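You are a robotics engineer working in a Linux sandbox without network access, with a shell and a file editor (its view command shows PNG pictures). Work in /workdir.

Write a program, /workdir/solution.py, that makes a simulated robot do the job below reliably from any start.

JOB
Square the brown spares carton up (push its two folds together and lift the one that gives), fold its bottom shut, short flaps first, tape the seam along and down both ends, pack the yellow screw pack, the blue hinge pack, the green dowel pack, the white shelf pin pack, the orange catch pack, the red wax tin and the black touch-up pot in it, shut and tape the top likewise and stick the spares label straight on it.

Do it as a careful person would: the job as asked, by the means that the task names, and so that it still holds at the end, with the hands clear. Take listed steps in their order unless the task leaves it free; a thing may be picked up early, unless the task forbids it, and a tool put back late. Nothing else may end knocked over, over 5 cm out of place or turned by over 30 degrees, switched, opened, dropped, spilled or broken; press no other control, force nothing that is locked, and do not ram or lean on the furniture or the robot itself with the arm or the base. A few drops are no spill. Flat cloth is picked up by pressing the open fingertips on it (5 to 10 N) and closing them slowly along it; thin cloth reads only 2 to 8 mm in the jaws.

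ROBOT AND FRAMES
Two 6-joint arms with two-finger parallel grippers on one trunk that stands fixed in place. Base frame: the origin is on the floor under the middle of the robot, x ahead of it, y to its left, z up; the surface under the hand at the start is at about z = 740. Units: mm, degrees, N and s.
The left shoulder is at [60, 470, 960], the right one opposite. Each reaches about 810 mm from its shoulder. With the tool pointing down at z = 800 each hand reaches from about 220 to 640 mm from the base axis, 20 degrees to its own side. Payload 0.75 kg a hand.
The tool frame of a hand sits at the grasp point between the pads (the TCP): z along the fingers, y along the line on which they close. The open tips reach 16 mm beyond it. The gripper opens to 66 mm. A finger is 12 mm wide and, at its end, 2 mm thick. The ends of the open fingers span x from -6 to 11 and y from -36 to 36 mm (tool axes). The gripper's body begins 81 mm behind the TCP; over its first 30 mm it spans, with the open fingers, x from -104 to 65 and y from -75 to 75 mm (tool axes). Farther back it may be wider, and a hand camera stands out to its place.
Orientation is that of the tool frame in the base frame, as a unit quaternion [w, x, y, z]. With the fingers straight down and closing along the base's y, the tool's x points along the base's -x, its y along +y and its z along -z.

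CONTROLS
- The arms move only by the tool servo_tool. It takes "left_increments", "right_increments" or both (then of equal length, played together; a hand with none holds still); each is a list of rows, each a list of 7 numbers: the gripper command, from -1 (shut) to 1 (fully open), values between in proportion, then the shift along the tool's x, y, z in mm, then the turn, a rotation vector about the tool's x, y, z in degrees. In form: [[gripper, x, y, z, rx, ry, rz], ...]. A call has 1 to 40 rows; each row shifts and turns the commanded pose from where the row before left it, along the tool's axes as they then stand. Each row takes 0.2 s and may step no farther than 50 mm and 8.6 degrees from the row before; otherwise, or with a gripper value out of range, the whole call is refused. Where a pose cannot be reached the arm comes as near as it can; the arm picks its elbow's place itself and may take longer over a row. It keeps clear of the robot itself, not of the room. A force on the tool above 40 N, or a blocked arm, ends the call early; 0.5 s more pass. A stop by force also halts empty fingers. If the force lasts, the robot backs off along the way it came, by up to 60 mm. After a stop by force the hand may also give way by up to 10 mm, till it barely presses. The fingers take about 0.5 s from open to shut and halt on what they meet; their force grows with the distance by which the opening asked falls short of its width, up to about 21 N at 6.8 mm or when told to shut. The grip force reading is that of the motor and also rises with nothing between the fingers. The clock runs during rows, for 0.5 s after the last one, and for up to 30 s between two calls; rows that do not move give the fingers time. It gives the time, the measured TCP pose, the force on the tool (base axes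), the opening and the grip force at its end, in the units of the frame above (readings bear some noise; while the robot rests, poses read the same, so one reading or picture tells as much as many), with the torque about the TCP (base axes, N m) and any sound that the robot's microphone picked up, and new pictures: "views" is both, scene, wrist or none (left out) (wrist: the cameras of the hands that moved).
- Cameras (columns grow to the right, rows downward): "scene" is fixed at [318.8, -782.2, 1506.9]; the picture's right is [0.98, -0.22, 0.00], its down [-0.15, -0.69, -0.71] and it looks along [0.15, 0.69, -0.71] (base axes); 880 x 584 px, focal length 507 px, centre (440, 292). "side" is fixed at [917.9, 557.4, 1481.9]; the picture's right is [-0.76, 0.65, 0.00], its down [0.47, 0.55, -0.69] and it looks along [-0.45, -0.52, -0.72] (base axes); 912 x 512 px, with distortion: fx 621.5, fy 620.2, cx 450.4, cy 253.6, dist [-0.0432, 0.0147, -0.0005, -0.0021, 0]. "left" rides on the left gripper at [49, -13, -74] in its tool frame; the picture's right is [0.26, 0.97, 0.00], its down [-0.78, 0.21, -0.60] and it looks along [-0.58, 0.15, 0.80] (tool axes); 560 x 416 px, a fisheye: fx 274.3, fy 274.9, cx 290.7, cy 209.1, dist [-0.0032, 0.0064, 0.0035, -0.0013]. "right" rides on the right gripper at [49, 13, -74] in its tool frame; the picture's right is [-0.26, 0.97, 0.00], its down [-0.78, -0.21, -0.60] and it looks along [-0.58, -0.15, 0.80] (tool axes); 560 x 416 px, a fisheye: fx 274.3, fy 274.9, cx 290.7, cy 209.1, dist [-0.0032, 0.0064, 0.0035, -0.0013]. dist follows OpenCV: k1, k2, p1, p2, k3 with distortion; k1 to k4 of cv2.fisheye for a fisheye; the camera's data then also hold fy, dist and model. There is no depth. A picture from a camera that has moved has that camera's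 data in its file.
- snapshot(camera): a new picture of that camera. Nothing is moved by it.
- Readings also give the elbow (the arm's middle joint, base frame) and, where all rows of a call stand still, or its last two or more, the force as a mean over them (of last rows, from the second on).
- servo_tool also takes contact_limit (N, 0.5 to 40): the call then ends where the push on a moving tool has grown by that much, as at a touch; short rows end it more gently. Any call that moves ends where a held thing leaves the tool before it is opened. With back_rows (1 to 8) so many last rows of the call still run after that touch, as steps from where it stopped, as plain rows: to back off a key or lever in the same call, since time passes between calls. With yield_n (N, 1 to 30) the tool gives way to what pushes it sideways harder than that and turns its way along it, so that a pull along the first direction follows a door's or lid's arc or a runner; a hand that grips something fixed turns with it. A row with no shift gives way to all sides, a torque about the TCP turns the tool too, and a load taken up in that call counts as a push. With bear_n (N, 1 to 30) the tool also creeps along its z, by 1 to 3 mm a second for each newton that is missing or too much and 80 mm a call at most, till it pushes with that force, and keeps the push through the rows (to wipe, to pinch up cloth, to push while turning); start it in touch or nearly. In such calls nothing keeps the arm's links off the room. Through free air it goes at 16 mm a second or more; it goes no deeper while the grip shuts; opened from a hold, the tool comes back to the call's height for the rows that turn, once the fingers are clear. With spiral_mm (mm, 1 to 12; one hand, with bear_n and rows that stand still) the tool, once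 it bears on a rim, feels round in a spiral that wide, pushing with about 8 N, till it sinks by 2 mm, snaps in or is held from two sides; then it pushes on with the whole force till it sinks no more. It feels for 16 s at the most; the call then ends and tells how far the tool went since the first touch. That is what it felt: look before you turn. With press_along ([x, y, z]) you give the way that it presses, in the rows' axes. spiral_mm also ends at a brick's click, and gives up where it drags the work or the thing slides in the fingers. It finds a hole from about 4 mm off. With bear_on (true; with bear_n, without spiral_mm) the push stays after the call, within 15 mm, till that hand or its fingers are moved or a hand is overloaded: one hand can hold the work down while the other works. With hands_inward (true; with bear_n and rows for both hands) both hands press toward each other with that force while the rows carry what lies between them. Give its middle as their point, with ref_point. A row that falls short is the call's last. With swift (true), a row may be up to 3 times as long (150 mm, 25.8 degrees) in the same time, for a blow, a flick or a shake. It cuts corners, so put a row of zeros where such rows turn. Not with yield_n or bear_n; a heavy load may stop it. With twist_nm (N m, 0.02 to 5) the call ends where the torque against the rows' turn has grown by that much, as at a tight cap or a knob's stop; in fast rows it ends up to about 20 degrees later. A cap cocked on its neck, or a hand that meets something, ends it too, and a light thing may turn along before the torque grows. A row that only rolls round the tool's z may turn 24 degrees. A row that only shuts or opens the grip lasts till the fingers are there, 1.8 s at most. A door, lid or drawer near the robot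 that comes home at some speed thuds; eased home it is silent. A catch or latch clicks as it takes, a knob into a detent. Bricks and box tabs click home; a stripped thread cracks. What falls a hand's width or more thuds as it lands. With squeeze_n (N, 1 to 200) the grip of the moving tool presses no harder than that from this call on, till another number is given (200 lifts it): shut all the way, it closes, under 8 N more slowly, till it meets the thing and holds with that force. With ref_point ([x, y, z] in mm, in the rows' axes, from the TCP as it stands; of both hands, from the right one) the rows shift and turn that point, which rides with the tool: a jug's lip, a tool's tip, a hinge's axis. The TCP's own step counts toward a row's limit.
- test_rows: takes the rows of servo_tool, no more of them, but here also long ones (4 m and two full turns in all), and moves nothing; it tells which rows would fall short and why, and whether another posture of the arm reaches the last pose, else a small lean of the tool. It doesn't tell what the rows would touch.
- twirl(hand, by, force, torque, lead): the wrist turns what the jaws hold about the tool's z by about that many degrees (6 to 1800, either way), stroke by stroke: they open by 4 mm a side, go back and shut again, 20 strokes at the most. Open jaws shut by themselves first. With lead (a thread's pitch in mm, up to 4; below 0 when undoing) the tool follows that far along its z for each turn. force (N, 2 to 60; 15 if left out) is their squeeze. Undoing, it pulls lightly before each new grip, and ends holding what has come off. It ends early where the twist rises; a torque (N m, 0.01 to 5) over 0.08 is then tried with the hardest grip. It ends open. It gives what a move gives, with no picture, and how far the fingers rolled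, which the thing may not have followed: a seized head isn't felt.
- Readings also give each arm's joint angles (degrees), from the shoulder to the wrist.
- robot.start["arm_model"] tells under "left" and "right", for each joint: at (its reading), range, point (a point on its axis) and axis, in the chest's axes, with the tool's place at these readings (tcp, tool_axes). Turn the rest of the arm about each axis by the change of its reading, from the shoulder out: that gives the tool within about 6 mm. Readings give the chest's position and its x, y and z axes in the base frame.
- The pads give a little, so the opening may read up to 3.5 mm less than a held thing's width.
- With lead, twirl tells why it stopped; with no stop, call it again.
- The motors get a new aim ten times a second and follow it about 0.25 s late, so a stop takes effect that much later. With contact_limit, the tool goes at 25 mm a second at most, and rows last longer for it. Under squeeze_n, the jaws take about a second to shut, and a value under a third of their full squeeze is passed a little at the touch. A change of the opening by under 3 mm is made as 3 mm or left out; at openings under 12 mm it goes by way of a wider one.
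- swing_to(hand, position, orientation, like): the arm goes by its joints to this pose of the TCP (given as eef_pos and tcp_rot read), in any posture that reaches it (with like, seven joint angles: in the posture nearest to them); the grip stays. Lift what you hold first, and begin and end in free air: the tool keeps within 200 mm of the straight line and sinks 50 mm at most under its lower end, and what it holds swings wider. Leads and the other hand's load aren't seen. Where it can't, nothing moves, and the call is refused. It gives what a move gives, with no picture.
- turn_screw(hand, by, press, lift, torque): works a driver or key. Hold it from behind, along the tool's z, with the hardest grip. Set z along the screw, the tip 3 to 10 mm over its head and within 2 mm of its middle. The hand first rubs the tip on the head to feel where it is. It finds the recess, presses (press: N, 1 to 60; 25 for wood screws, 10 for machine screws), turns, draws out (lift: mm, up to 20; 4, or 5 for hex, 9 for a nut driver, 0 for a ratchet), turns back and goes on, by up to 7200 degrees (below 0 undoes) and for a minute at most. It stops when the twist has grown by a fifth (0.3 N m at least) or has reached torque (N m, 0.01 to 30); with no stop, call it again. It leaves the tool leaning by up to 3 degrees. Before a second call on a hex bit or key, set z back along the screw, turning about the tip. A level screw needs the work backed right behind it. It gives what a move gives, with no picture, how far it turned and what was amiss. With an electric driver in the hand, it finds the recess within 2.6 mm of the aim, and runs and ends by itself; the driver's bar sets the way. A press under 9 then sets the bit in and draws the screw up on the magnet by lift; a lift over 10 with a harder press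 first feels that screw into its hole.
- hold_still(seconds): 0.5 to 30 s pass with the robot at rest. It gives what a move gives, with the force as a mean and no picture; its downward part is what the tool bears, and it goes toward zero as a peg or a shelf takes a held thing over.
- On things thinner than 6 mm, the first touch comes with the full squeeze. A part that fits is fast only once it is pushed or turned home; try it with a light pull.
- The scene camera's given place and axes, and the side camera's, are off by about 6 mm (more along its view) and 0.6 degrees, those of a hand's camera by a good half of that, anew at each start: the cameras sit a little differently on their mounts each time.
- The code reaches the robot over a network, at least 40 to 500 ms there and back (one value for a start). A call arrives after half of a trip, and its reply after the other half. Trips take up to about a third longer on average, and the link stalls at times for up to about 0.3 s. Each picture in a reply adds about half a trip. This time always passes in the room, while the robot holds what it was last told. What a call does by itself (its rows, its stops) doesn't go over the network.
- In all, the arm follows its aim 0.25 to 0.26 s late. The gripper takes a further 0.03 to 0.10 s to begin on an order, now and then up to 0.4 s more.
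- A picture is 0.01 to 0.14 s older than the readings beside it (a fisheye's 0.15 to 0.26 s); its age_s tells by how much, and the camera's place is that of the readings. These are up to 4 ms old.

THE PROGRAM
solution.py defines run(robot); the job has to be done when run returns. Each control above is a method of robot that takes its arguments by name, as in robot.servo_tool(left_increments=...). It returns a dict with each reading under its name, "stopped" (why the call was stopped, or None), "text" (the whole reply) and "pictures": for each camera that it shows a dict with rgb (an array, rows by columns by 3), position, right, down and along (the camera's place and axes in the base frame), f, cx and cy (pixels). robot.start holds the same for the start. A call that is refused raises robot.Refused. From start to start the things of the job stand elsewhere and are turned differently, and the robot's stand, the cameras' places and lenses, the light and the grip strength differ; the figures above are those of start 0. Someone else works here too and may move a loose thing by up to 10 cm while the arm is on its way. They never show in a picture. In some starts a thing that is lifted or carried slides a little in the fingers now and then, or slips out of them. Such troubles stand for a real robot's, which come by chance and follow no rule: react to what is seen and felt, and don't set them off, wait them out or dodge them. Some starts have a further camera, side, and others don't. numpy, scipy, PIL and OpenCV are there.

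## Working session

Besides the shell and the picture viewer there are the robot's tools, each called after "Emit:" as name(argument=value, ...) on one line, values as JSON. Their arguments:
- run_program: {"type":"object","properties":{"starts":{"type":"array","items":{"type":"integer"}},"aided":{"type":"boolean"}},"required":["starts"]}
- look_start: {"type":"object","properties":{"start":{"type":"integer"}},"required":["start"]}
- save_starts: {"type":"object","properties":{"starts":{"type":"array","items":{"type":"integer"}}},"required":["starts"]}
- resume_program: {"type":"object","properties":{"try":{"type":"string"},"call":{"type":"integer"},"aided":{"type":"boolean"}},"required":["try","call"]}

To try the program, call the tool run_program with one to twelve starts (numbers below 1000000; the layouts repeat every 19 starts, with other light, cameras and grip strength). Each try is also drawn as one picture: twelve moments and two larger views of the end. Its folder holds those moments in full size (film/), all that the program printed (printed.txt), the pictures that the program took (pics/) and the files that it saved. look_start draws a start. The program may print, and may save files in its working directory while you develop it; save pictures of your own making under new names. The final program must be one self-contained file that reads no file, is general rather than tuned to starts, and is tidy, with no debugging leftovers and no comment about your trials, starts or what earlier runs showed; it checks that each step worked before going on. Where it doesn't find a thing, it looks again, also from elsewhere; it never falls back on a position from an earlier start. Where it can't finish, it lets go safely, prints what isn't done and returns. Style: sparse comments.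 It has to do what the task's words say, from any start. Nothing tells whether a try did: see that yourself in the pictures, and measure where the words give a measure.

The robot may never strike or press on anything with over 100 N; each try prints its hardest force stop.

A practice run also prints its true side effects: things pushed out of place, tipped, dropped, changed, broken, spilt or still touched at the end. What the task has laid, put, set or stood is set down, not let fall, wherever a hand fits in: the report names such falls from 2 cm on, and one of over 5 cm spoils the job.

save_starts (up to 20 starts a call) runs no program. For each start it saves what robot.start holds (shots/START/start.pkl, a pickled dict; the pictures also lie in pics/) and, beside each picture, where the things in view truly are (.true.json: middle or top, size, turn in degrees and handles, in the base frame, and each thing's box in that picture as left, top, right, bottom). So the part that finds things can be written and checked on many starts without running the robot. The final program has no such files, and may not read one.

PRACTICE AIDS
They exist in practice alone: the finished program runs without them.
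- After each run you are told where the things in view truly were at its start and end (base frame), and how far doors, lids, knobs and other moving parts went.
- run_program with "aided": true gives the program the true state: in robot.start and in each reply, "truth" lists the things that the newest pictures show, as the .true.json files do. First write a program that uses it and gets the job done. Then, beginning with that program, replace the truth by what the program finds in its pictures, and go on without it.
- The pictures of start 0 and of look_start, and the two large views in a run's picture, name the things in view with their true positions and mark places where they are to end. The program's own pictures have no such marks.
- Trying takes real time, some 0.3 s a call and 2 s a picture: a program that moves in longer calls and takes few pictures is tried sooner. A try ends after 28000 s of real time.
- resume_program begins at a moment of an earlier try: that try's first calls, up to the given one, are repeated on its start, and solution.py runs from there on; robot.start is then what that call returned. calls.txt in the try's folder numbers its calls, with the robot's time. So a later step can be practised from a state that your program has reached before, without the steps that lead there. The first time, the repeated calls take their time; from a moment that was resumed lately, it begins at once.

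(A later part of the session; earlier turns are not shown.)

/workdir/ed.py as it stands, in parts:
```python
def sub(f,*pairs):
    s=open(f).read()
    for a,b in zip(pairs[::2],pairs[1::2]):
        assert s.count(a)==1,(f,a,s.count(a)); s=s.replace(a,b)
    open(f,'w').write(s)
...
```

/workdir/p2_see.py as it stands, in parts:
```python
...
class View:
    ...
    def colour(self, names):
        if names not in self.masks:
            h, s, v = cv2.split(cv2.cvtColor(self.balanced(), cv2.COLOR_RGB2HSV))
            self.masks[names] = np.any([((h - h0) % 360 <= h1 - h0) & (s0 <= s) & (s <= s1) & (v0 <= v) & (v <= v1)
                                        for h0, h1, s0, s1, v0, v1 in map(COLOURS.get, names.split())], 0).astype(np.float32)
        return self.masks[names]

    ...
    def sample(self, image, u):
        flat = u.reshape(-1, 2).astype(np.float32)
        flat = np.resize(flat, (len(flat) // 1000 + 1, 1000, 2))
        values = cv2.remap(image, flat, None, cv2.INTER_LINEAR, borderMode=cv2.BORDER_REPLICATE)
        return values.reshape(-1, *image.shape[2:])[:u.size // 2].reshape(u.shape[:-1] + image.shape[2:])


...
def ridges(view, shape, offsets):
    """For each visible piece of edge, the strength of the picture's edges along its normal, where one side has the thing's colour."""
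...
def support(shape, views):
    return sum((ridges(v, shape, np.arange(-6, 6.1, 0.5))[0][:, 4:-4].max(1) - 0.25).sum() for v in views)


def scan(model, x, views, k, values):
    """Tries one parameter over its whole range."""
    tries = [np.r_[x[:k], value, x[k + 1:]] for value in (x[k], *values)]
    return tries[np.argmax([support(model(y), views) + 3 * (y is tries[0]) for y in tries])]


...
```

```bash
cd /workdir; cat p3_job.py
```

```text
# ---------------------------------------------------------------- handling the carton

def drag(bot, C, goal):
    """Slides the flat or the taped carton with a fingertip of each hand pressed on it."""
    spots = ((-40, -20, 12), (210, -20, 15)) if C.flat else ((-90, 45, 2), (90, -45, 2))

    def press(pose, up=0, force=0, pull=0):
        way = {}
        for h, spot, azimuth in zip(HANDS, spots, (-25 if C.flat else -55, 25)):
            R, path = tool(azimuth, 15), Place(goal, C.o[2]).at(*spot) - C.at(*spot)
            way[h] = (tip_at(Place(pose, C.o[2] + up).at(*spot), R), R, -1, pull * unit(path) - Z * force)
        return way
    approach(bot, C, press(C.pose, 140 if C.flat else 80), press(C.pose, 60))
    bot.go(press(C.pose, 25), settle=1)
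    bot.go(press(C.pose), press(C.pose, 0, 6), step=6)
    bot.go(*(press(p, 0, 6, 2.5) for p in steps(C.pose, goal, 8)), step=8, turn=2)
    bot.go(press(goal, 2), press(goal, 60), step=12)


def square_up(bot, C, deeper):
    """The left hand pins the lower flap's ledge, lightly or it would dig in; the right pushes the far fold in and lifts it."""
    RL = frame(-Z * cs(46) + C.b * sn(46), x=-C.a)

    def ledge(v, z, force=0):
        return tip_at(C.at(20, v, z), RL, -2), RL, -1, -Z * force

    def fork(s, z, lean):
        R = frame(-Z * cs(lean) - C.a * sn(lean), x=-C.b)
        return tip_at(C.at(s, -40, z), R, -33), R, 1

    def arc(t):
        return fork(120 + 160 * cs(t) + CARD * sn(t), CARD + 160 * sn(t) - CARD * cs(t), min(14 + 0.6 * t, 50 + 0.1 * t))
    approach(bot, C, {'left': ledge(-148, 60), 'right': fork(296, 75, 14)})
    bot.go({'left': ledge(-146, 7), 'right': fork(297, 3.5, 14)}, step=12, settle=3)
    bot.move('left', ledge(-131, 6.5), ledge(-126, 4), ledge(-126, 3.5, 6), step=3)
    C = C.but((*C.at(0, 8, 0)[:2], C.yaw), 30, lying=True)
    bot.move('right', fork(284 - deeper, 3.5, 14), fork(282 - deeper, 20, 16), *map(arc, steps(8, 32, 8)), step=4)
    gives = fit(C.shape, C.x, (6, 6, 3, 4), shoot(bot, [*HANDS, *bot.fixed]))[1] > 0.33
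    if gives:
        bot.move('right', *map(arc, steps(32, 138, 8)), step=8)
        bot.wait(15)
    bot.move('right', *map(arc, steps(138, 62, 8) if gives else steps(32, 0, 8)), step=10)
    bot.move('left', ledge(-134, 4), ledge(-146, 12), step=4)
    bot.go({'left': ledge(-150, 35), 'right': bot.shifted('right', vec(0, -12, 30))},
           {'left': (vec(290, C.o[1], 860),), 'right': bot.shifted('right', vec(0, -50, 110))}, {'left': (vec(280, C.o[1] + 10, 990),)})
    check(gives, 'the fold did not give')
    return C.but(lying=True)


def stand_up(bot, C, pose):
    """Takes the lying carton by the two short flaps that face the robot and stands it with them up."""
    def pinch(c, yaw, pitch, depth=15, grip=-1, slant=0):
        Rc = rot(Z, yaw) @ rot(X, -pitch)
        R = frame(Rc @ vec(0, cs(15), -sn(15)), y=-Rc[:, 0])
        return {h: (c + Rc @ vec(SIDE[h] * LONG + slant, depth - 133.5, 30), R, grip) for h in HANDS}
    c, slant, rim = C.at(0, 0, 88.5), 117 * cs(C.shear), RIM[C.end]
    out = pinch(c, C.yaw, 0, -26, 1, slant)
    approach(bot, C, {h: (p + vec(-10, -40 * SIDE[h], 140), R, 1) for h, (p, R, _) in out.items()})
    bot.go(out, settle=1)
    bot.go(pinch(c, C.yaw, 0, 15, 1, slant), step=10)
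    bot.jaws(HANDS, -1, squeeze_n=200)
    check(min(arm.width for arm in bot.arm.values()) > 1.2, 'a short flap was missed')
    keys = np.array([[*c, C.yaw, 0], [*c + 25 * Z, C.yaw, 0], [c[0] - 15, c[1] / 2, 915, -90, 30],
                     [410, 0, 917, -90, 60], [*pose[:2], 900, -90, 90], [*pose[:2], rim - 28, pose[2], 90], [*pose[:2], rim - 51, pose[2], 90]])
    way = [k for a, b in zip(keys, keys[1:]) for k in steps(a, b, 10)]
    bot.convey(*(pinch(k[:3], *k[3:]) for k in (keys[0], *way)), step=12, turn=4, hold=2)
    bot.jaws(HANDS, 0)
    bot.go(pinch(keys[-1, :3], pose[2], 90, -35, 0), step=12)


def fold_short(bot, B):
    """Bends both short flaps past flat, so that they stay nearly shut."""
    def push(t, out=0, up=0, bent=0):
        way = {}
        for h in HANDS:
            o = B.a * SIDE[h]
            along, face = Z * cs(t) - o * sn(t), o * cs(t) + Z * sn(t)
            R = frame(-Z * cs(20) - o * sn(20), x=-o)
            p = B.o + o * (LONG + out) + Z * (up - 4) + 66 * along + 1.7 * face
            way[h] = (tip_at(p - R[:, 0] * 6 * cs(np.clip(t, 0, 90)), R), R, 0.6, -face * 3.5 * bent)
        return way
    start, most = min(*B.short, 20), 133 if B.end == 'top' else 138
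    approach(bot, B, push(start, 25 - start / 4, 75))
    bot.go(push(start, 16 - start / 3), settle=1)
    bot.go(*(push(t, bent=min(1, (t - start) / 25)) for t in np.r_[start, steps(start, most, 10)]), step=10)
    bot.wait(15)
    bot.go(*(push(t) for t in steps(most, 50, 12)), push(45, up=75), step=15)


def spread(bot, B, short):
    """Bends a pair of top flaps outward, to make room for the hand."""
    def push(t, inside=0, up=0, force=0):
        way = {}
        for h in HANDS:
            o = SIDE[h] * (B.a if short else -B.b)
            along, face = Z * cs(t) + o * sn(t), Z * sn(t) - o * cs(t)
            R = frame(-Z * cs(12) - B.a * SIDE[h] * sn(12), x=-o) if short else tool(B.yaw + 90 + 90 * SIDE[h], 35)
            p = B.o + o * ((LONG if short else WIDE) - inside) + Z * (up - 4 * short) + 66 * along + (3 + 7 * cs(t)) * face
            way[h] = (tip_at(p, R), R, 0.6 if short else -1, -face * force)
        return way
    approach(bot, B, push(0, 15, 70))
    bot.go(push(0, 15), settle=1)
    bot.go(*(push(t, force=(3 if short else 5) * min(1, t / 25)) for t in np.r_[0, steps(0, 88, 8)]), step=8, hold=15)
    bot.go(*(push(t) for t in steps(88, 25, 12)), push(25, up=70), step=15)


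def carry(bot, B, pose):
    """Lifts the carton by its two long flaps, first raising them if they are splayed, and sets it down at another pose."""
    weight, splayed = 8 if B.end == 'top' else 1.3, 50 * (min(B.long) < -30)

    def pinch(pose, up=0, grip=-1, force=0, out=0, bent=splayed > 0):
        P, way = Place(pose, B.o[2]), {}
        for h, lean in zip(HANDS, (30, 14)):
            a, o = P.a * SIDE[h], -P.b * SIDE[h]
            way[h] = (P.o + a * 28 + o * (WIDE + out) + Z * (74 + up), frame(-Z * cs(lean) - a * sn(lean), x=a), grip, Z * force / 2 - o * 4 * bent)
        return way

    def arc(pose, t, clear=0, up=0):
        return pinch(pose, FLAP * (cs(t) - 1) + up, 1, 0, max(0, FLAP * sn(t) - 30 + clear), np.clip((splayed - t) / 35, 0, 1))
    approach(bot, B, arc(B.pose, splayed, 18, 70))
    bot.go(arc(B.pose, splayed, 18), step=12, settle=1)
    if splayed:
        bot.go(*(arc(B.pose, t) for t in np.linspace(splayed, 20, 6)), pinch(B.pose, 0, 1), step=8)
    bot.jaws(HANDS, -1, squeeze_n=200)
    check(min(arm.width for arm in bot.arm.values()) > 1.2, 'a long flap was missed')
    bot.convey(pinch(B.pose), *(pinch(p, 12, force=weight) for p in (B.pose, *steps(B.pose, pose, 10))), step=10, turn=4)
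    bot.go(pinch(pose), step=4, settle=1, tol=2)
    bot.jaws(HANDS, 1)
    bot.go(*(arc(pose, t) for t in np.linspace(0, splayed, 6)), arc(pose, splayed, 12, 60), step=12)


def fold_long(bot, B):
    """Pushes both long flaps shut, then holds them with the two fingers of the left hand."""
    tools = {'left': tool(B.yaw - 45, 38), 'right': tool(B.yaw + 90, 30)}

    def push(t, out=0, up=0, force=0):
        way = {}
        for h, R in tools.items():
            o = -B.b * SIDE[h]
            along, face = Z * cs(t) - o * sn(t), o * cs(t) + Z * sn(t)
            p = B.o + o * (WIDE + out) + Z * up + 56 * along + (3 + 3 * cs(t)) * face
            way[h] = (tip_at(p, R), R, -1, -face * force)
        return way
    start = min(*B.long, 55) - 12
    approach(bot, B, push(start, max(0, 16 - start * 0.7), 80))
    bot.go(push(start, max(0, 8 - start * 0.7)), settle=1)
    stages = [start, *(t for t in (30, 55, 78) if t > start)]
    for a, z in zip(stages, stages[1:]):
        bot.go(*(push(t, force=6.5 * np.clip((t - start - 12) / 20, 0, 1)) for t in steps(a, z, 6)), step=6, settle=2, tol=2.5)
    bot.go(push(84, force=7), push(90, force=11), step=6)
    bot.wait(12)
    bot.left.trim *= 0
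    bot.move('left', push(90)['left'], push(70, up=70)['left'], hold_shut(B, 8, 95))
    bot.move('left', hold_shut(B, 8, 66), settle=1)
    bot.move('left', hold_shut(B, 0, 30, 3), hold_shut(B, 0, 4, 10), step=6)
    bot.right.trim *= 0
    bot.go({'right': push(90)['right'], 'left': hold_shut(B, 0, 4, 20)}, {'right': push(90, up=25)['right']},
           {'right': push(90, 50, 110)['right']})


def hold_shut(B, v, z, force=0):
    R = tool(B.yaw - 20, 38)
    return tip_at(B.at(-68, v, z), R), R, 1, -Z * force


def squeeze(c, yaw, roll=0, tilt=0, force=0, out=0, grip=1):
    """Fingertips on both end walls, on the line through c. They only grip when nearly head-on."""
    Rc, way = rot(Z, yaw) @ rot(X, -roll), {}
    for h in HANDS:
        n, w = -SIDE[h] * Rc[:, 0], Rc[:, 2]
        R = frame(n * cs(tilt) - w * sn(tilt), x=-n * sn(tilt) - w * cs(tilt))
        way[h] = (tip_at(c - n * (LONG + 3 + out), R), R, grip, n * force)
    return way


def lay_down(bot, B, pose):
    """Lifts the taped carton and lays it on its side, the open end toward the robot."""
    def hold(k, force=8, out=0, tilt=0):
        return squeeze(k[:3], k[3], k[4] + 20, tilt, force, out, 0.4)
    c, end = B.at(0, -50, -50), vec(*pose[:2], TABLE + WIDE + 51)
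    keys = np.array([[*c, B.yaw, 0], [*c + 30 * Z, B.yaw, 0], [*(c + end)[:2] / 2, 935, -90, 45], [*end + 30 * Z, -90, 90], [*end, -90, 90]])
    approach(bot, B, hold(keys[0], 0, 30, 8), step=15)
    bot.go(hold(keys[0], 0, 10, 5), step=15, settle=1)
    bot.go(hold(keys[0], 0), hold(keys[0]), step=3)
    bot.convey(hold(keys[0]), *(hold(k) for a, b in zip(keys, keys[1:]) for k in steps(a, b, 10)), step=10, turn=4)
    bot.go(hold(keys[-1], 0), hold(keys[-1], 0, 25), step=6)
    bot.go(hold(keys[-1] + vec(-30, 0, 110, 0, 0), 0, 45))


# ---------------------------------------------------------------- the tape gun

ROLLER, GUN_MASS_AT, GUN_WEIGHT = vec(235, -31, 0), vec(120, 8, -3), 4.5  # from the middle of the handle
SPLAY = 38  # angle between the fingers and the handle while the gun hangs


class Gun:
    """Where the gun lies and where it belongs, and how it sits in the jaws: the grip point in its own frame, its angle to the fingers."""

    def __init__(self, place, arm):
        self.place, self.home, self.roll_offset = place, None, arm.offset[5]

    def hand(self, roller, yaw, lean=0, push=NO_FORCE):
        """The waypoint that puts the roller there and presses with push; the gun twists in the jaws under load."""
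        G = rot(Z, yaw) @ rot(Y, 90) @ rot(Z, lean)
        p = roller + G @ (self.grip - ROLLER)
        moment = (np.cross(roller - p, push) + np.cross(G @ (GUN_MASS_AT - self.grip), Z * GUN_WEIGHT)) / 1000
        R = rot(G[:, 2], 7.5 * np.tanh(moment @ G[:, 2] / 0.55)) @ frame(G @ vec(cs(self.splay), 0, -sn(self.splay)), y=-G[:, 1])
        return p + G[:, 1] * 2.5 * (push @ G[:, 1]), R, -1, np.r_[push + Z * GUN_WEIGHT, moment]

    def on(self, B, a, z, lean=0, along=0, up=0, v=0):
        """The roller at a place on the carton, the lean changed as far as the reach requires."""
        ways = [self.hand(B.at(a, v, z), B.yaw - 90, lean + k, B.a * along + Z * up) for k in (range(16) if a > 0 else range(0, -6, -1))]
        return next((w for w in ways if stretch('right', *w[:2]) < 588), ways[-1])

    def resting(self, pitch, lean, x):
        """The waypoint with the nose on the board and the handle raised, canted or swung to keep the wrist off its stop."""
        rise, raised = 258 * sn(pitch) - 12 * sn(pitch) ** 2 + 29 * (cs(pitch) - 1), min(1, pitch / 40)
        for k in np.arange(0, 20, 0.5):
            p = self.place.at(x, 240 * cs(pitch) * sn(k * raised), rise)
            R = rot(self.place.a, k * (raised - 1)) @ tool(self.place.yaw - k * raised, lean, 180)
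            if -170 < ik('right', p, R)[5] - self.roll_offset < 0:
                break
        return p, R, -1, Z * min(pitch / 6, 2 + pitch / 45)

    def way_to(self, B):
        turns = np.linspace(self.place.yaw - 20, B.yaw - 90, 6)
        spots = np.linspace(vec(370, -380, 1100), vec(430, -370, 1100), 6)
        return [(p, tool(yaw, 16 - self.splay, 180), -1, Z * GUN_WEIGHT) for p, yaw in zip(spots, turns)] + [self.on(B, 185, 865 - B.o[2])]


def take_gun(bot, gun):
    """Grips the handle from above and lifts it, so that the gun pivots nose down in the jaws."""
    G = gun.place = see_gun(bot, gun.place)
    R = gun.resting(0, 6, 0)[1]
    bot.move('right', (G.at(0, 20, 150), tool(G.yaw - 25, 10, 180), 0.7), (G.at(0, 0, 45), rot(Z, -5) @ R), settle=1)
    confirm(bot, 'tape gun', lying_gun, G.pose, ['right', *bot.fixed])
    bot.move('right', (G.o, R), step=10, settle=1)
    bot.jaws(['right'], -1)
    check(18 < bot.right.width < 28, 'the tape gun was missed')
    gun.home, gun.grip, gun.splay, gun.spot = gun.home or G, vec(-13, 0, -9), SPLAY, (185, -50, 0)
    back = (370 - G.o[0]) / G.a[0]
    way = [gun.resting(p, min(6, 90 - SPLAY - p), back * p / 74) for p in steps(0, 74, 8)]
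    way = (G.o, R), *way, (way[-1][0] + 70 * Z, rot(Z, -5) @ way[-1][1], -1, Z * GUN_WEIGHT)
    bot.convey(*({'right': w} for w in way), step=10, turn=3)


def put_gun(bot, B, gun):
    """Takes the left hand away, brings the gun back over the carton from wherever it is, and lays it down."""
    a, z, lean = gun.spot[:3]
    if z < 10:
        a = np.sign(a) * max(abs(a), 165)
        bot.move('right', gun.on(B, a, z + 4, min(lean, 30)), step=5, turn=3, hold=2)
    bot.move('left', (bot.left.aim[0], None, None, NO_FORCE), bot.shifted('left', 65 * Z), (B.at(-20, 200, 110),), REST['left'])
    if a < 150:
        bot.move('right', gun.on(B, a, 45, 5), gun.on(B, max(a, -20), 45, 0, v=-60), gun.on(B, 170, 45, 0, v=-130), step=20, turn=5)
    G = gun.place = gun.home
    way = [gun.resting(p, 6 + p / 8, 250 * (1 - cs(p))) for p in np.linspace(56, 0, 8)]
    bot.move('right', *gun.way_to(B)[::-1], (way[0][0] + 80 * Z, rot(Z, -5) @ way[0][1]), step=20, turn=5)
    bot.move('right', *way, (G.at(0, 0, -3),), step=10, turn=3, hold=2)
    bot.jaws(['right'], 0.7)
    bot.move('right', (G.at(0, 0, 45), rot(Z, -5) @ way[-1][1]), (G.at(0, 20, 150), tool(G.yaw - 25, 10, 180)), step=15)


def steady(B, z, force=0):
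    R = tool(B.yaw - 40, 42)
    return tip_at(B.at(15, 62, z), R), R, -1, -Z * force


def see_grip(bot, gun):
    """Measures how the gun sits in the jaws."""
    def model(x):
        G = bot.right.R @ frame(vec(cs(x[2]), 0, -sn(x[2])), y=-Y) @ rot(Z, x[3])
        return gun_shape(bot.right.p - G @ vec(x[0], 0, x[1]), G)
    x, _ = fit(model, (gun.grip[0], gun.grip[2], gun.splay, 0), (5, 4, 5, 4), shoot(bot, ['right', *bot.fixed]))
    gun.grip, gun.splay = vec(x[0], 0, x[1]), x[2]


def tape(bot, B, gun):
    """Starts the tape on the far end wall, rolls it along the seam and cuts it on the near one. Corners are taken in the air."""
    def roll(*spots, step=5, **options):
        gun.spot = spots[0]
        bot.move('right', *(gun.on(B, *s) for s in spots), step=step, turn=3, hold=2, **options)
        gun.spot = spots[-1]

    def bear(a, z, lean, push):
        """Presses the roller on an end wall till the load pries the jaws, and tells where that was."""
        free = bot.right.width
        roll((a, z, lean), (a, z, lean, push))
        for _ in range(4):
            if bot.right.width < free + 0.8:
                a += 4 * np.sign(push)
                roll((a, z, lean, push))
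        return a
    low = -44 if B.end == 'top' else -58
    bot.move('right', *gun.way_to(B), step=20, turn=5)
    for push in (3, 4, 5):
        roll((160, low, 3), step=10, settle=1)
        see_grip(bot, gun)
        roll((148, low, 3), step=10, settle=1)
        bot.heard = []
        gun.splay -= 2
        a = bear(135, low, 3, -push)
        roll((a, low + 10, 3, -push, 1))
        roll((a, low + 20, 4, -push, 1))
        roll((a, -12, 5, -push, 1))
        roll((a + 5, -10, 5))
        if 'rip' in bot.heard:
            break
    check('rip' in bot.heard, 'the tape did not stick')
    roll((a + 9, 6, 7))
    see_grip(bot, gun)
    roll((a - 1, 23, 7), (a - 30, 23, 2), settle=1)
    roll((a - 30, 14, 0), (a - 30, 14, 0, 0, -7))
    check(bot.right.miss[2] > -8, 'the roller missed the top of the carton')
    roll((a - 42, 14, -1, -1.2, -7), (0, 14, -4, -1.2, -7))
    bot.move('left', hold_shut(B, 0, 4), hold_shut(B, 0, 50), (B.at(-100, 200, 110),))
    roll((-85, 14, -6, -1.2, -7))
    bot.move('left', (B.at(-20, 200, 110), steady(B, 0)[1], -1), steady(B, 50))
    bot.move('left', steady(B, 3), steady(B, 3, 12), step=8)
    roll((-106, 14, -6, -1.2, -7))
    roll((-112, 14, -6, 0, -2), (-116, 24, -6))
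    see_grip(bot, gun)
    roll((-130, 24, 18), (-142, 16, 34))
    roll((-152, 0, 46), (-154, -24, 53))
    a, low = bear(-134, -18, 53, 3), -45 if B.end == 'top' else -61
    roll((a, -30, 53, 3, -1))
    roll((a, low, 53, 3, -1))
    roll((a, low, 45, 3, 0))
    roll((a, low, 35, 2, 0))


# ---------------------------------------------------------------- the spares and the label

# place in the carton, low things where the short flaps dip in; lean of the hand; grip off the middle
BERTHS = {'yellow screw pack': ((-4, -33, 0), 25, 0), 'blue hinge pack': ((-71, 33, 0), -10, 18),
          'green dowel pack': ((12, 33, 0), 25, 0), 'white shelf pin pack': ((-80, -33, 0), -10, 12),
          'orange catch pack': ((76, -33, 0), 28, -12), 'red wax tin': ((82, 33, 0), 28, 0),
          'black touch-up pot': ((-4, -30, 35), 25, 0)}


def grasp(name, P):
    (length, width, height), (_, lean, off) = SPARES[name][0], BERTHS[name]
    G = rot(Z, (-90 if length == width else -90 + wrap(P.yaw + 90, 180)) + 180 * (lean < 0))
    return P.o + G @ vec(off, 0, height - 1), G @ tool(0, lean)


def pack(bot, B, name, P):
    """Takes one of the spares from the place P and sets it down in the carton."""
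    (_, width, height), ((a, b, z), lean, off), (p, R) = SPARES[name][0], BERTHS[name], grasp(name, P)
    bot.move('left', (p + 45 * Z, R, 1), settle=2)
    confirm(bot, name, partial(spare_shape, name=name), (*P.pose, P.o[2]), ['left'])
    bot.move('left', (p, R), step=12, settle=1, tol=2)
    bot.jaws(['left'], -1, squeeze_n=12)
    check(abs(bot.left.width - width + 1) < 5, f'the {name} was missed')
    lift = (p, R), (p + 30 * Z, R), (np.r_[p[:2], 918 + height], R)
    cant = 0 if z else 16 * np.sign(b)
    G = B.R @ rot(X, cant)
    q, R = B.at(a, b, FLOOR - B.o[2] + z + 2 + width / 2 * abs(sn(cant))) + G @ vec(off, 0, height - 1), G @ tool(0, lean)
    over = np.r_[(q - B.R @ vec(a / 4, b / 3, 0))[:2], 918 + height], R
    bot.convey(*({'left': w} for w in (*lift, over)), step=20)
    bot.move('left', (q + 45 * Z, R), step=15, settle=2)
    bot.move('left', (q, R), step=8, settle=1)
    check(abs(bot.left.width - width + 1) < 5, f'the {name} slipped')
    bot.jaws(['left'], min(1, (width + 12) / 33 - 1))
    bot.move('left', (q - R[:, 2] * 25,), over, step=20)


def inside(bot, B, name):
    """Looks whether one of the spares lies in the carton."""
    views = []
    for post in above('left', B.o):
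        withdraw(bot, post)
        views += shoot(bot, ['left'])
    x, agree = search(lambda x: spare_shape(x, name), (*B.pose, FLOOR), views, 110, 90 * ('pack' in name))
    DBG.update(inside=agree)
    return agree > 0.55 and (np.abs((x[:2] - B.o[:2]) @ B.R[:2, :2]) < (LONG, WIDE)).all()


def nip(P, x, z=0, grip=-1, y=0):
    """The right hand reaching in low, one finger over the other."""
    R = frame(P.a * cs(30) - Z * sn(30), x=-P.b)
    return tip_at(P.at(x, y, z), R), R, grip


def dab(P, x, y, z, force=0):
    R = tool(P.yaw - 90, 20)
    return tip_at(P.at(x, y, z), R), R, -1, -Z * force


def take_label(bot, L):
    """Nips the end that stands out of the feeder and peels the label off; the wrist has to flip over for that."""
    bot.move('right', (L.at(-75, 0, 95), tool(0, 15, 90), 0))
    bot.flip('right', *nip(L, -75, 65)[:2], True)
    bot.move('right', nip(L, -75, 6, 0), step=15, settle=2)
    confirm(bot, 'label', label_shape, (*L.pose, L.o[2]), ['right', *bot.fixed])
    bot.move('right', nip(L, -44, 0, 0), step=6, settle=2)
    bot.jaws(['right'], -1)
    bot.move('right', nip(L, -46, 10), nip(L, -50, 40), step=4)
    bot.move('right', nip(L, -50, 65), step=10)
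    check(fit(label_shape, (*L.pose, L.o[2]), (4, 4, 2), shoot(bot, ['right']))[1] < 0.3, 'the label was missed')


def lay_label(bot, L, P):
    """The label hangs from the fingers: its free end lands first, and the left hand pins it while the right lets go."""
    bot.move('right', nip(L, -50, 100, y=20), nip(L, -50, 120, y=120), nip(P, -30, 110, y=-200), nip(P, -15, 95), step=15, settle=2)
    for x, z in ((-15, 75), (-22, 60), (-30, 45), (-38, 28), (-43, 12), (-44, 6)):
        bot.move('right', nip(P, x, z), step=5, settle=1)
    bot.move('left', dab(P, 0, 190, 110), dab(P, 20, 30, 70), dab(P, 20, 0, 15), settle=1)
    bot.move('left', dab(P, 20, 0, 1), dab(P, 20, 0, 1, 6), step=4)
    bot.move('right', nip(P, -44, 11, -0.55), hold=4)
    bot.move('right', nip(P, -66, 11, -0.55), nip(P, -80, 14, -0.55), step=3)
    bot.move('right', nip(P, -80, 70, -0.55), nip(P, -30, 100, y=-200), step=15)
    bot.move('left', dab(P, 20, 0, 1), dab(P, 20, 0, 15), step=6)


def press_label(bot, P):
    """Dabs the label down all over; wiping would drag the carton along."""
    for y, way in ((-9, -1), (9, 1), (27, -1), (-27, 1)):
        bot.move('left', *(dab(P, x * way, y, *at) for x in np.linspace(-48, 48, 6) for at in ((12,), (1, 3), (1, 6), (1, 3), (12,))), step=20)
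```

```bash
cd /workdir; cat p4_run.py; cat devrun.py; cat exp.py; cat t38.py; cat build.py; cat mk.py
```

```text
# ---------------------------------------------------------------- the job

WORK, TAPING = vec(482, 45, -90), vec(358, -125, -29)  # about where the hands reach best for squaring and for taping


def near(P, pose, mm, degrees):
    return norm(P.pose[:2] - pose[:2]) < mm and abs(P.yaw - pose[2]) < degrees


class Job:
    """Each step starts from the carton as last seen and ends with a check, so it can be taken again after a mishap."""

    def __init__(self, robot):
        self.bot, self.carton, self.spares, self.tries = Body(robot), None, {}, 0

    def see(self, expected, unsure='', hands=HANDS):
        self.earlier, self.carton = self.carton, expected
        self.carton = see_carton(self.bot, expected, unsure, hands)
        return self.carton

    def review(self):
        """Finds the carton anew, as expected or else as it was before."""
        for C in (self.carton, self.earlier):
            with suppress(Stuck):
                return self.see(C, 'shear' if C.lying else 'short long')
        raise Stuck('the carton was not found')

    def insist(self, step):
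        for self.tries in range(4):
            try:
                if self.tries and self.carton:
                    self.review()
                step()
                return True
            except (Stuck, self.bot.robot.Refused) as why:
                print(f'Trouble: {why}.')
                with suppress(Stuck, self.bot.robot.Refused):
                    let_go(self.bot)
        return False

    def look_around(self):
        views = get_bearings(self.bot)
        self.label = see_label(self.bot, Place((480, -495, 0), FEEDER))
        self.gun = Gun(Place((*self.label.at(-91, 118, 0)[:2], self.label.yaw + 2), HANDLE), self.bot.right)
        self.earlier = self.carton = see_carton(self.bot, Carton((430, 40, -90, 2, 0, 0, 0, 0), 'bottom', True))
        room = Room(views, self.carton)

        def elbow_room(pose):
            finger = min(norm((Place(pose, HANDLE).at(338, b, 0) - self.gun.place.at(131, 29, 0))) for b in range(-72, 0, 12)) - 55
            return min(room.about(pose, (-121, 305), (-138, 146)), finger, 14) - 0.08 * norm((pose - WORK) * (2, 1, 6))
        self.work = max((WORK + (x, y, yaw) for x in (0, -6) for y in range(-20, 45, 4) for yaw in (0, -2, -4)), key=elbow_room)
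        self.inset = X * max(0, room.edge - 255)
        x = max(0, room.edge - 270)
        self.taping = max((TAPING + (x, y, -x / 7) for y in range(-8, 40, 4)), key=lambda pose: min(room.about(pose, (0, 124), (-89, 0)), 16))

    def square(self):
        C = self.carton
        if C.shear < 45:
            C = self.see(C.but(shear=2, short=0, long=0, lying=True)) if self.tries else C
            for _ in range(3):
                if not near(C, self.work, 10, 3):
                    drag(self.bot, C, self.work)
                    C = self.see(C.but(self.work, 2, lying=True))
            C = self.see(square_up(self.bot, C, 2 * self.tries), 'shear')
        check(C.shear >= 45, 'the carton is not square')

    def stand(self):
        C = self.carton
        if C.lying:
            pose = self.inset + ((360, -25, -90) if C.end == 'top' else (365, 0, -90))
            stand_up(self.bot, C, pose)
            self.see(C.but(pose))

    def short_flaps(self):
        fold_short(self.bot, self.carton)
        check(min(self.see(self.carton.but(short=84), 'short').short) > 60, 'a short flap stands open')

    def to_taping(self):
        C = self.carton
        carry(self.bot, C, self.taping)
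        check(near(self.see(C.but(self.taping, long=-17 * (C.end == 'top'))), self.taping, 20, 8), 'the carton is out of place')

    def seal(self):
        bot, gun = self.bot, self.gun
        fold_long(bot, self.carton)
        C = self.see(self.carton.but(short=90, long=90), 'long', ['right'])
        check(min(C.long) > 75, 'a long flap stands open')
        take_gun(bot, gun)
        try:
            tape(bot, C, gun)
        finally:
            bot.wait(1)
            if bot.right.width > 15:
                put_gun(bot, C, gun)
        check(taped(bot, self.see(C.but(short=90, long=90))), 'the tape is not all there')

    def turn_over(self):
        pose = vec(425, 0, -92) + self.inset / 2
        for _ in range(3):
            C = self.carton.but(short=90, long=90, lying=False)
            if not self.carton.lying and not near(C, pose, 30, 9):
                drag(self.bot, C, pose)
                self.see(C.but(pose))
        if not self.carton.lying:
            pose = vec(WORK[0], 0, -90)
            lay_down(self.bot, self.carton, pose)
            self.see(self.carton.but(pose, 90, 0, 0, 'top', True))

    def spread(self):
        for pair in ('short', 'long'):
            if max(getattr(self.carton, pair)) > -30:
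                spread(self.bot, self.carton, pair == 'short')
                check(max(getattr(self.see(self.carton.but(**{pair: -49}), pair), pair)) < -30, f'a {pair} flap is in the way')

    def pack(self, name):
        bot = self.bot
        if self.tries or not self.spares:
            self.spares = locate_spares(bot, list(SPARES)[list(SPARES).index(name):])
        P = self.spares[name]
        p, R = grasp(name, P)
        try:
            P = see_spare(bot, name, P, [{'left': (p - 165 * R[:, 2], R, 1)}, *above('left', P.o)])
        except Stuck:
            if self.tries and inside(bot, self.carton, name):
                return
            raise
        pack(bot, self.carton, name, P)

    def look_again(self):
        self.see(self.carton)

    def label_place(self):
        return Place((*self.carton.at(0, 40, 0)[:2], self.carton.yaw), RIM['top'] + 2)

    def fetch_label(self):
        try:
            self.label = see_label(self.bot, self.label)
        except Stuck:
            see_label(self.bot, self.label_place())
            return
        take_label(self.bot, self.label)
        lay_label(self.bot, self.label, self.label_place())

    def press_label(self):
        bot = self.bot
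        press_label(bot, self.label_place())
        withdraw(bot, {'left': REST['left']})
        rest(bot)
        C = self.see(self.carton)
        askew = abs(see_label(bot, self.label_place()).yaw - C.yaw)
        withdraw(bot)
        if askew > 5:
            print(f'Not done: the label is {askew:.0f} degrees askew.')

    def plan(self):
        shut = [self.short_flaps, self.to_taping, self.seal]
        return {'square the carton up': [self.look_around, self.square], 'shut and tape its bottom': [self.stand, *shut],
                'turn it over': [self.turn_over, self.stand, self.spread],
                **{f'pack the {name}': [partial(self.pack, name)] for name in SPARES},
                'shut and tape the top': [self.look_again, *shut], 'stick the label on': [self.fetch_label, self.press_label]}


def run(robot):
    job = Job(robot)
    plan = job.plan()
    for what, work in list(plan.items()):
        if not all(map(job.insist, work)):
            print(f'Not done: {", ".join(plan)}.')
            return
        del plan[what]
"dev only: truth, logs of views, state log for resume"
import pickle,glob,copy,os,time,traceback
np.set_printoptions(precision=1,suppress=True,linewidth=200)
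LOG=[]; T={}; NOW={}; MODE={'eyes':'truth'}; COUNT=[0]
def shoot(bot,cameras):
    out=[]; NOW.clear()
    for name in cameras:
        r=bot.robot.snapshot(camera=name); NOW.update({t['name'].replace('brown spares carton ','').replace('brown spares ',''):t for t in r.get('truth',[])})
        out.append(View(bot,name,r['pictures'][name])); out[-1].raw=r['pictures'][name]
    T.update(NOW); LAST[:]=out; bot.views=out; return out
LAST=[]
def keep(bot,what,views,**k):
    COUNT[0]+=1; os.makedirs('looks',exist_ok=True)
    raw=[(v.name,{**v.raw,'rgb':cv2.imencode('.png',v.rgb)[1]},v.arms) for v in views]
    pickle.dump(dict(what=what,views=raw,offset={h:a.offset for h,a in bot.arm.items()},stand=bot.left.stand,mount=bot.mount,gain=bot.gain,truth=dict(NOW),t=bot.reply['t'],step=MODE.get('step'),hand=(bot.right.p,bot.right.R),**k),open('looks/%03d.pkl'%COUNT[0],'wb'))
def true_carton(end,lying,guess):
    c=lambda k:vec(*T[k]['centre']); yaw=T['carton']['yaw']; x=vec(*guess)
    x[2]=yaw=guess[2]+wrap(yaw-guess[2],180); R=rot(Z,yaw); x[3]=sh=T['right wall']['now'] if 'right wall' in T else 90
    mid=c('carton') if lying else c('carton')+(1 if end=='bottom' else -1)*87*(R[:,1]*sn(sh)+R[:,0]*cs(sh))
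    x[:2]=mid[:2]; names=('left','right','front','back') if end=='bottom' else ('left','right','back','front')
    for i,k in enumerate(names): x[4+i]=T.get(f'{k} {end} flap',{}).get('now',x[4+i])
    return x
def true_x(what,guess):
    if what=='flat carton': t=T['carton']; return np.r_[t['centre'][:2],t['yaw'],guess[3:]]
    if what=='carton': return true_carton(*MODE['carton'],guess)
    if what=='label': t=T['spares label']; return vec(*t['centre'][:2],t['yaw']+90,guess[3])
    if what=='tape gun': t=T['red carton tape gun']; return vec(*t['handles'][0][:2],t['yaw'])
    t=T[what]; return vec(*t['centre'][:2],guess[2]+wrap(t['yaw']-guess[2],180)*('pack' in what),t['foot_top_z'][0])
_find,_see_carton,_see_grip,_locate,_bearings,_confirm,_taped,_inside=find,see_carton,see_grip,locate_spares,get_bearings,confirm,taped,inside
I=lambda x:' '.join('%d'%round(v) for v in x)
def find(bot,what,model,guess,spread,posts,cameras=(),*a,**k):
    try: x=_find(bot,what,model,guess,spread,posts,cameras,*a,**k)
    except Stuck: keep(bot,what,LAST,guess=guess,carton=MODE.get('carton'),true=None); say('NOTFOUND',what,'%.2f %.2f'%(DBG.get('agree',0),DBG.get('sharp',0))); raise
    try: tr=true_x(what,guess) if T else None
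    except KeyError: tr=None
    say(what[:10],I(x),'| e',None if tr is None else I(x-tr),'| %.2f %.2f'%(DBG['agree'],DBG['sharp']))
    keep(bot,what,LAST,guess=guess,carton=MODE.get('carton'),true=tr,x=x,spread=spread,ranges=a[0] if a else ()); return x
def see_carton(bot,C,*a,**k): MODE['carton']=(C.end,C.lying); return _see_carton(bot,C,*a,**k)
def confirm(bot,what,model,x,cameras):
    try: _confirm(bot,what,model,x,cameras)
    finally: say('confirm',what[:10],'%.2f %.2f %.0f'%(DBG['here'],DBG['there'],DBG['off'])); keep(bot,'confirm '+what,LAST,guess=x,carton=MODE.get('carton'))
_approach=approach
def approach(bot,C,*a,**k):
    DBG.pop('off',0)
    try: _approach(bot,C,*a,**k)
    finally:
        if 'off' in DBG:
            say('confirm carton','%.2f %.0f'%(DBG['here'],DBG['off']))
            if DBG['here']<0.45 or DBG['off']>5: keep(bot,'confirm carton',LAST,guess=C.x,carton=(C.end,C.lying))
def taped(bot,C):
    DBG['tape']=[]; v=bot.views; r=_taped(bot,C); say('taped',r,*['n%d:%s'%((c>=0).sum(),I(100*np.percentile(c[c>=0],[0,20])) if (c>=0).any() else '') for c in DBG['tape']]); keep(bot,'taped',v,guess=C.x,carton=(C.end,False)); return r
def inside(bot,B,name): r=_inside(bot,B,name); say('inside',r,DBG['inside']); return r
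def gun_in_hand(bot):
    t=T['red carton tape gun']; H=np.array(t['handles'][0]); d=np.array(t['centre'])-H
    y=-bot.right.R[:,1]; e=d-y*(d@y); ang=np.degrees(np.arctan2(d@y,norm(e)))-10.7
    x=unit(e)*cs(ang)+y*sn(ang); y=unit(y-x*(x@y)); G=np.c_[x,y,np.cross(x,y)]
    return H,G,ang,np.degrees(np.arctan2(-bot.right.R[:,2]@G[:,2],bot.right.R[:,2]@unit(e))),(bot.right.p-H)@G
def see_grip(bot,gun):
    guess=(gun.grip[0],gun.grip[2],gun.splay,0); _see_grip(bot,gun); tr=None
    if T: H,G,tw,phi,grip=gun_in_hand(bot); tr=vec(grip[0],grip[2],phi,tw)
    say('grip',gun.grip[::2],round(gun.splay,1),tr,bot.right.width); keep(bot,'grip',LAST,guess=guess,true=tr)
def locate_spares(bot,names): r=_locate(bot,names); keep(bot,'spares',LAST); return r
def get_bearings(bot):
    t=time.process_time(); views=_bearings(bot); keep(bot,'tour',views); say('cal',bot.left.offset,bot.right.offset,bot.left.stand,bot.fixed,'like %.2f'%DBG['likeness'].min(),'cpu %.0f'%(time.process_time()-t)); return views
_send=Body.send; FILM={}
def _traced(bot,rows,**o):
    try: _send(bot,rows,**o)
    finally:
        r=bot.reply; fr=[f for f in traceback.extract_stack() if f.name not in('go','move','roll','jaws','_traced','withdraw','convey','approach','bear','_approach')][-1]; st=MODE.get('step',(0,''))
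        f=open('trace.txt','a'); f.write('%.1f %s %s | %s\n'%(r['t'],fr.name,fr.line[:60],' | '.join('%s %s miss %s F %s w %.1f'%(h[0],bot.arm[h].p,bot.arm[h].miss,vec(*r[h+'_contact_force']).round().astype(int).tolist(),bot.arm[h].width) for h in rows)+' '+str(r.get('heard') or '')+' '+str(r['stopped'] or '')))
        if fr.name in FILM:
            keepl=list(LAST); bv=getattr(bot,'views',None); now=dict(NOW); v=shoot(bot,[c for c in FILM[fr.name] if c in bot.mount][:2]); os.makedirs('reel',exist_ok=True)
            for w in v: cv2.imwrite('reel/%06.1f_%s.jpg'%(r['t'],w.name),w.rgb[...,::-1],[1,92])
            pickle.dump(dict(truth=dict(NOW),hands={h:(a.p,a.R) for h,a in bot.arm.items()},cams={w.name:(w.p,w.R,w.f,w.c) for w in v}),open('reel/%06.1f.pkl'%r['t'],'wb'))
            if 'carton' in NOW: f.write('      carton %s yaw %.0f %s\n'%(vec(*T['carton']['centre']),T['carton']['yaw'],[(k[:12],round(t['now'])) for k,t in NOW.items() if 'now' in t and ('right wall' in k or MODE.get('carton',('bottom',))[0]+' flap' in k)]))
            if fr.name in('tape','take_gun','put_gun') and 'red carton tape gun' in NOW:
                H,G,tw,phi,grip=gun_in_hand(bot); B=JOB.carton; f.write('      roller %s grip %s phi %.1f twist %.1f\n'%((H+G@ROLLER-B.o)@B.R,grip,phi,tw))
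            LAST[:]=keepl; bot.views=bv; NOW.clear(); NOW.update(now)
        f.close()
Body.send=_traced
def say(*a):
    b=JOB.bot; h=''.join(k[0] if k in('rip','snap') else ' '+k+' ' for k in b.heard if k)
    with open('notes.txt','a') as f: print('%4.0f'%b.reply['t'],*a,*([h] if h and h!=MODE.get('heard') else []),file=f)
    MODE['heard']=h
def mark(name):
    bot=JOB.bot; st={k:v for k,v in vars(JOB).items() if k!='bot'}; bs={k:v for k,v in vars(bot).items() if k not in('robot','reply','arm','left','right','views')}
    pk=lambda v:('@',type(v).__name__,{k:pk(w) for k,w in vars(v).items()}) if isinstance(v,(Place,Gun)) else {k:pk(w) for k,w in v.items()} if isinstance(v,dict) else copy.deepcopy(v)
    LOG.append((bot.reply['t'],name,{h:copy.deepcopy(vars(a)) for h,a in bot.arm.items()},dict(T),pk(st),pk(bs))); pickle.dump(LOG,open('log.pkl','wb')); say('MARK',name)
def begin(robot,runs=None):
    "resumes at the mark of these earlier runs whose time and pose match robot.start"
    global JOB
    if robot.start['t']<1: JOB=Job(robot); return 0
    def un(v):
        if isinstance(v,tuple) and v and isinstance(v[0],str) and v[0]=='@': o=object.__new__(globals()[v[1]]); vars(o).update(un(v[2])); return o
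        return {k:un(w) for k,w in v.items()} if isinstance(v,dict) else v
    best=(9,)
    for f in sorted(glob.glob('/workdir/runs/*/log.pkl'))[::-1]:
        if int(f.split('/')[-2][:3])<65: continue
        L=pickle.load(open(f,'rb'))
        for i,l in enumerate(L):
            d=abs(l[0]-robot.start['t'])+sum(norm(fk(h,l[2][h]['q'])[0]-robot.start[h+'_eef_pos']) for h in HANDS)
            if d<best[0]-0.01: best=(d,L[:i+1],f)
    LOG.extend(best[1]); _,name,arms,tr,st,bs=LOG[-1]; print('resumed',name,best[2],best[0])
    JOB=object.__new__(Job); JOB.bot=bot=object.__new__(Body); bot.doubted=np.zeros(2); vars(bot).update(un(bs)); bot.robot=robot; bot.arm={h:Arm(h) for h in HANDS}; bot.left,bot.right=bot.arm['left'],bot.arm['right']
    for h,a in bot.arm.items(): vars(a).update(arms[h])
    vars(JOB).update(un(st)); T.update(tr); bot.wait(0.5); return int(name.split()[0])+1
_let_go=let_go
def let_go(bot):
    import sys; e=sys.exc_info()[1]; say('TROUBLE',MODE['step'],repr(e),[(f.name,f.line[:60]) for f in traceback.extract_tb(e.__traceback__) if f.name not in('go','move','send','check','_traced','insist')][-3:],'miss',bot.left.miss,bot.right.miss)
    print('  at',MODE['step'],'t=%.0f'%bot.reply['t']); keep(bot,'trouble',shoot(bot,list(bot.mount))); _let_go(bot)
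def steps_of(job): return [(getattr(s,'__name__',None) or s.args[0][:6],s) for w in job.plan().values() for s in w]
def play(robot,last=99):
    first=begin(robot)
    for i,(name,step) in list(enumerate(steps_of(JOB)))[first:last+1]:
        MODE['step']=(i,name)
        if not JOB.insist(step): print('GAVE UP',i,name); return False
        if i==0: say('work',JOB.work,'inset',JOB.inset[0],'taping',JOB.taping)
        JOB.bot.wait(0.5); mark('%d %s'%(i,name)); JOB.bot.heard=[]
    import resource; print('finished t=%.0f cpu %.0f rss %d'%(JOB.bot.reply['t'],time.process_time(),resource.getrusage(0).ru_maxrss//1024)); return True
def run(robot):
    play(robot)
"flap scans: right guess and wrong guess"
exec(open('vt.py').read())
def support2(shape,views):
    s=0
    for v in views:
        st,seen,u,n=ridges(v,shape,np.arange(-6,6.1,0.5))
        r=v.colour('robot'); clear=1-np.maximum(v.sample(r,u+4*n),v.sample(r,u-4*n))
        s+=(st[:,4:-4].max(1)-0.25*clear).sum()
    return s
def support3(shape,views):
    s=support2(shape,views)
    for v in views:
        P=shape.spots['card tape']; P=P[v.shows(P)]; u=v.pixel(P)
        s-=v.sample(v.colour('table'),u).sum()*0.3
    return s
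S0=support; bad={}; n=0
for f in looks(sys.argv[1],['carton']):
    d=pickle.load(open(f,'rb'))
    R=d.get('ranges') or ()
    if not R or R[0][0]==3 or len(R)>2: continue
    bot,views,d=load(f); model=lambda x:carton_shape(x,*d['carton']); x=d['x'].copy(); g=vec(*d['guess']); ks=[k for k,_ in R]; x[ks]=g[ks]
    if len(sys.argv)>2: views=[v for v in views if v.name!='side']
    n+=1
    for name,fn in (('old',S0),('new',support2),('new3',support3)):
        for k in ks:
            vals=np.arange(-70,100,9); sc=np.array([fn(model(np.r_[x[:k],a,x[k+1:]]),views) for a in vals]); own=fn(model(x),views)
            far=np.abs(vals-g[k])>24; bad.setdefault((name,d['step'][1][:5],k),[]).append(max(own,sc[~far].max())-sc[far].max())
for k,v in sorted(bad.items(),key=lambda kv:kv[0][1:]+kv[0][:1]):
    if k[0]=='new': print('\n',k[1:],len(v),end=' ')
    print(k[0],np.sort(v)[:3].round(),round(np.median(v)),end=' | ')
import sys
parts=['p1_arm.py','p2_see.py','p2b_shapes.py','p2c_look.py','p3_job.py','p4_run.py']+(['devrun.py','exp.py'] if len(sys.argv)<2 else [])
open('solution.py','w').write('\n\n'.join(open(p).read() for p in parts))
"mk.py RUN: call numbers of the marks"
import sys,glob,pickle
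d=glob.glob('runs/'+sys.argv[1]+'*')[0]; C=[l.split() for l in open(d+'/calls.txt') if l[0].isdigit()]
print(d,[(l[1],next((c[0] for c in C if abs(float(c[1])-l[0])<0.06),None)) for l in pickle.load(open(d+'/log.pkl','rb'))][-int(sys.argv[2]) if len(sys.argv)>2 else -8:])
```

```bash
cd /workdir; export OMP_NUM_THREADS=1; cat ed.py; python - <<'E'
from ed import *
sub('p2_see.py','''    return sum((ridges(v, shape, np.arange(-6, 6.1, 0.5))[0][:, 4:-4].max(1) - 0.25).sum() for v in views)
''','''    """Edges that are found count for the shape, and missing ones against it unless the dark robot lies next to them."""
    total = 0
    for v in views:
        strength, _, u, normal = ridges(v, shape, np.arange(-6, 6.1, 0.5))
        dark = np.maximum(*(v.sample(v.colour('robot'), u + k * normal) for k in (-4, 4)))
        total += (strength[:, 4:-4].max(1) - 0.25 * (1 - dark)).sum()
    return total
''', "+ 3 * (y is tries[0])", "+ 6 * (y is tries[0])")
E
python build.py && time python dry.py "range(19)" 5; python mk.py 066_start10; tail -25 runs/066_start10/notes.txt
```

```text
def sub(f,*pairs):
    s=open(f).read()
    for a,b in zip(pairs[::2],pairs[1::2]):
        assert s.count(a)==1,(f,a,s.count(a)); s=s.replace(a,b)
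    open(f,'w').write(s)
def block(f,start,end,new):
    s=open(f).read(); assert s.count(start)==1,(start,s.count(start)); i=s.index(start); j=s.index(end,i+1) if end else len(s); open(f,'w').write(s[:i]+new+s[j:])
0 t1157 calls337 pics237; 1 t1132 calls327 pics237; 2 t1147 calls336 pics237; 3 t1150 calls335 pics237; 4 t1152 calls335 pics237; 5 t1141 calls328 pics237; 6 t1136 calls326 pics237; 7 t1141 calls327 pics237; 8 t1147 calls334 pics237; 9 t1138 calls326 pics237; 10 t1139 calls327 pics237; 11 t1146 calls337 pics237; 12 t1151 calls336 pics237; 13 t1149 calls335 pics237; 14 t1144 calls326 pics237; 15 t1139 calls326 pics237; 16 t1140 calls335 pics237; 17 t1132 calls326 pics237; 18 t1148 calls336 pics237; 
0 look_around
1 square l:table=8@0 r:roll=11@2
2 stand
3 short_flaps
4 to_taping rq5=13@5
5 seal rq5=12@5 r:handle=-12@0 hands=11@0 rq6=9@3
6 turn_over r:roll=8@2
7 stand
8 spread lq2=15@11
9 pack l:plat=7@4 l:sheet=-3@7 l:green=13@9 l:white=12@14 l:black=14@1 lq2=5@8
16 look_again
17 short_flaps
18 to_taping
19 seal r:handle=-12@0 hands=11@9 rq6=9@3
20 fetch_label rq5=13@11 r:feeder=9@0 hands=7@0 rq3=15@14
21 press_label lq2=15@8
runs/066_start10 [('14 red wa', '435'), ('15 black ', '453'), ('16 look_again', '459'), ('17 short_flaps', '476'), ('18 to_taping', '496'), ('19 seal', '591'), ('20 fetch_label', '654'), ('21 press_label', '671')]
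1037 carton 362 -27 -93 90 81 83 -50 -52 | e -1 -1 0 1 -1 0 2 1 | 0.89 0.62
1040 MARK 17 short_flaps
1044 confirm carton 0.58 0
1071 carton 357 -116 -28 91 81 83 -18 -21 | e 1 0 0 2 -1 0 -1 -2 | 0.82 0.71
1074 MARK 18 to_taping
1076 confirm carton 0.78 1
1123 carton 350 -117 -27 91 90 90 89 89 | e 0 -1 -1 1 -1 -1 -2 -2 | 0.87 0.76
1130 tape gun 430 -362 0 | e 0 -3 0 | 0.62 0.85
1138 confirm tape gun 0.59 0.59 5
1164 grip [-9.3 -3.4] 39.0 [-10.1  -5.6  38.   -1.4] 21.4
1177 grip [-10.7  -2.4] 35.8 [-13.3  -5.4  35.6   0.5] 21.8 rrr
1206 grip [-9.1 -3.4] 35.6 [-14.5  -5.4  35.9  -1.7] 21.8 rrrrrrrrrr
1278 carton 350 -118 -26 91 90 90 88 89 | e 0 -1 0 1 0 0 -3 -1 | 0.84 0.66 rrrrrrrrrrrrsrsrs
1282 taped True n6:43 43 n24:23 56 n6:31 32
1284 MARK 19 seal
1287 label 511 -482 0 824 | e 1 -2 0 0 | 0.98 0.81
1299 confirm label 0.89 0.92 9
1348 TROUBLE (20, 'fetch_label') Refused('it found no way there; nothing moved') [('swing', 'self.take(self.robot.swing_to(hand=h, position=p.tolist(), l'), ('call', 'return self._answer()'), ('_answer', 'raise Refused(got["refused"])')] miss [-19.2  -7.1   4.8] [ 50.2 180.2 -94.5]
1377 carton 509 -98 -8 91 92 90 89 89 | e 3 -1 0 1 2 0 -1 -1 | 0.92 0.63
1388 NOTFOUND label 0.35 0.26
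1393 label 514 -59 -8 845 | e 0 -1 0 0 | 0.98 0.86
1394 MARK 20 fetch_label
1435 carton 508 -99 -8 91 92 90 89 89 | e 0 -2 -1 1 2 0 -1 -1 | 0.86 0.63
1440 label 513 -61 -7 845 | e -1 -2 1 0 | 0.91 0.50
1442 MARK 21 press_label
real	3m4.768s
user	3m1.684s
sys	0m0.134s
```

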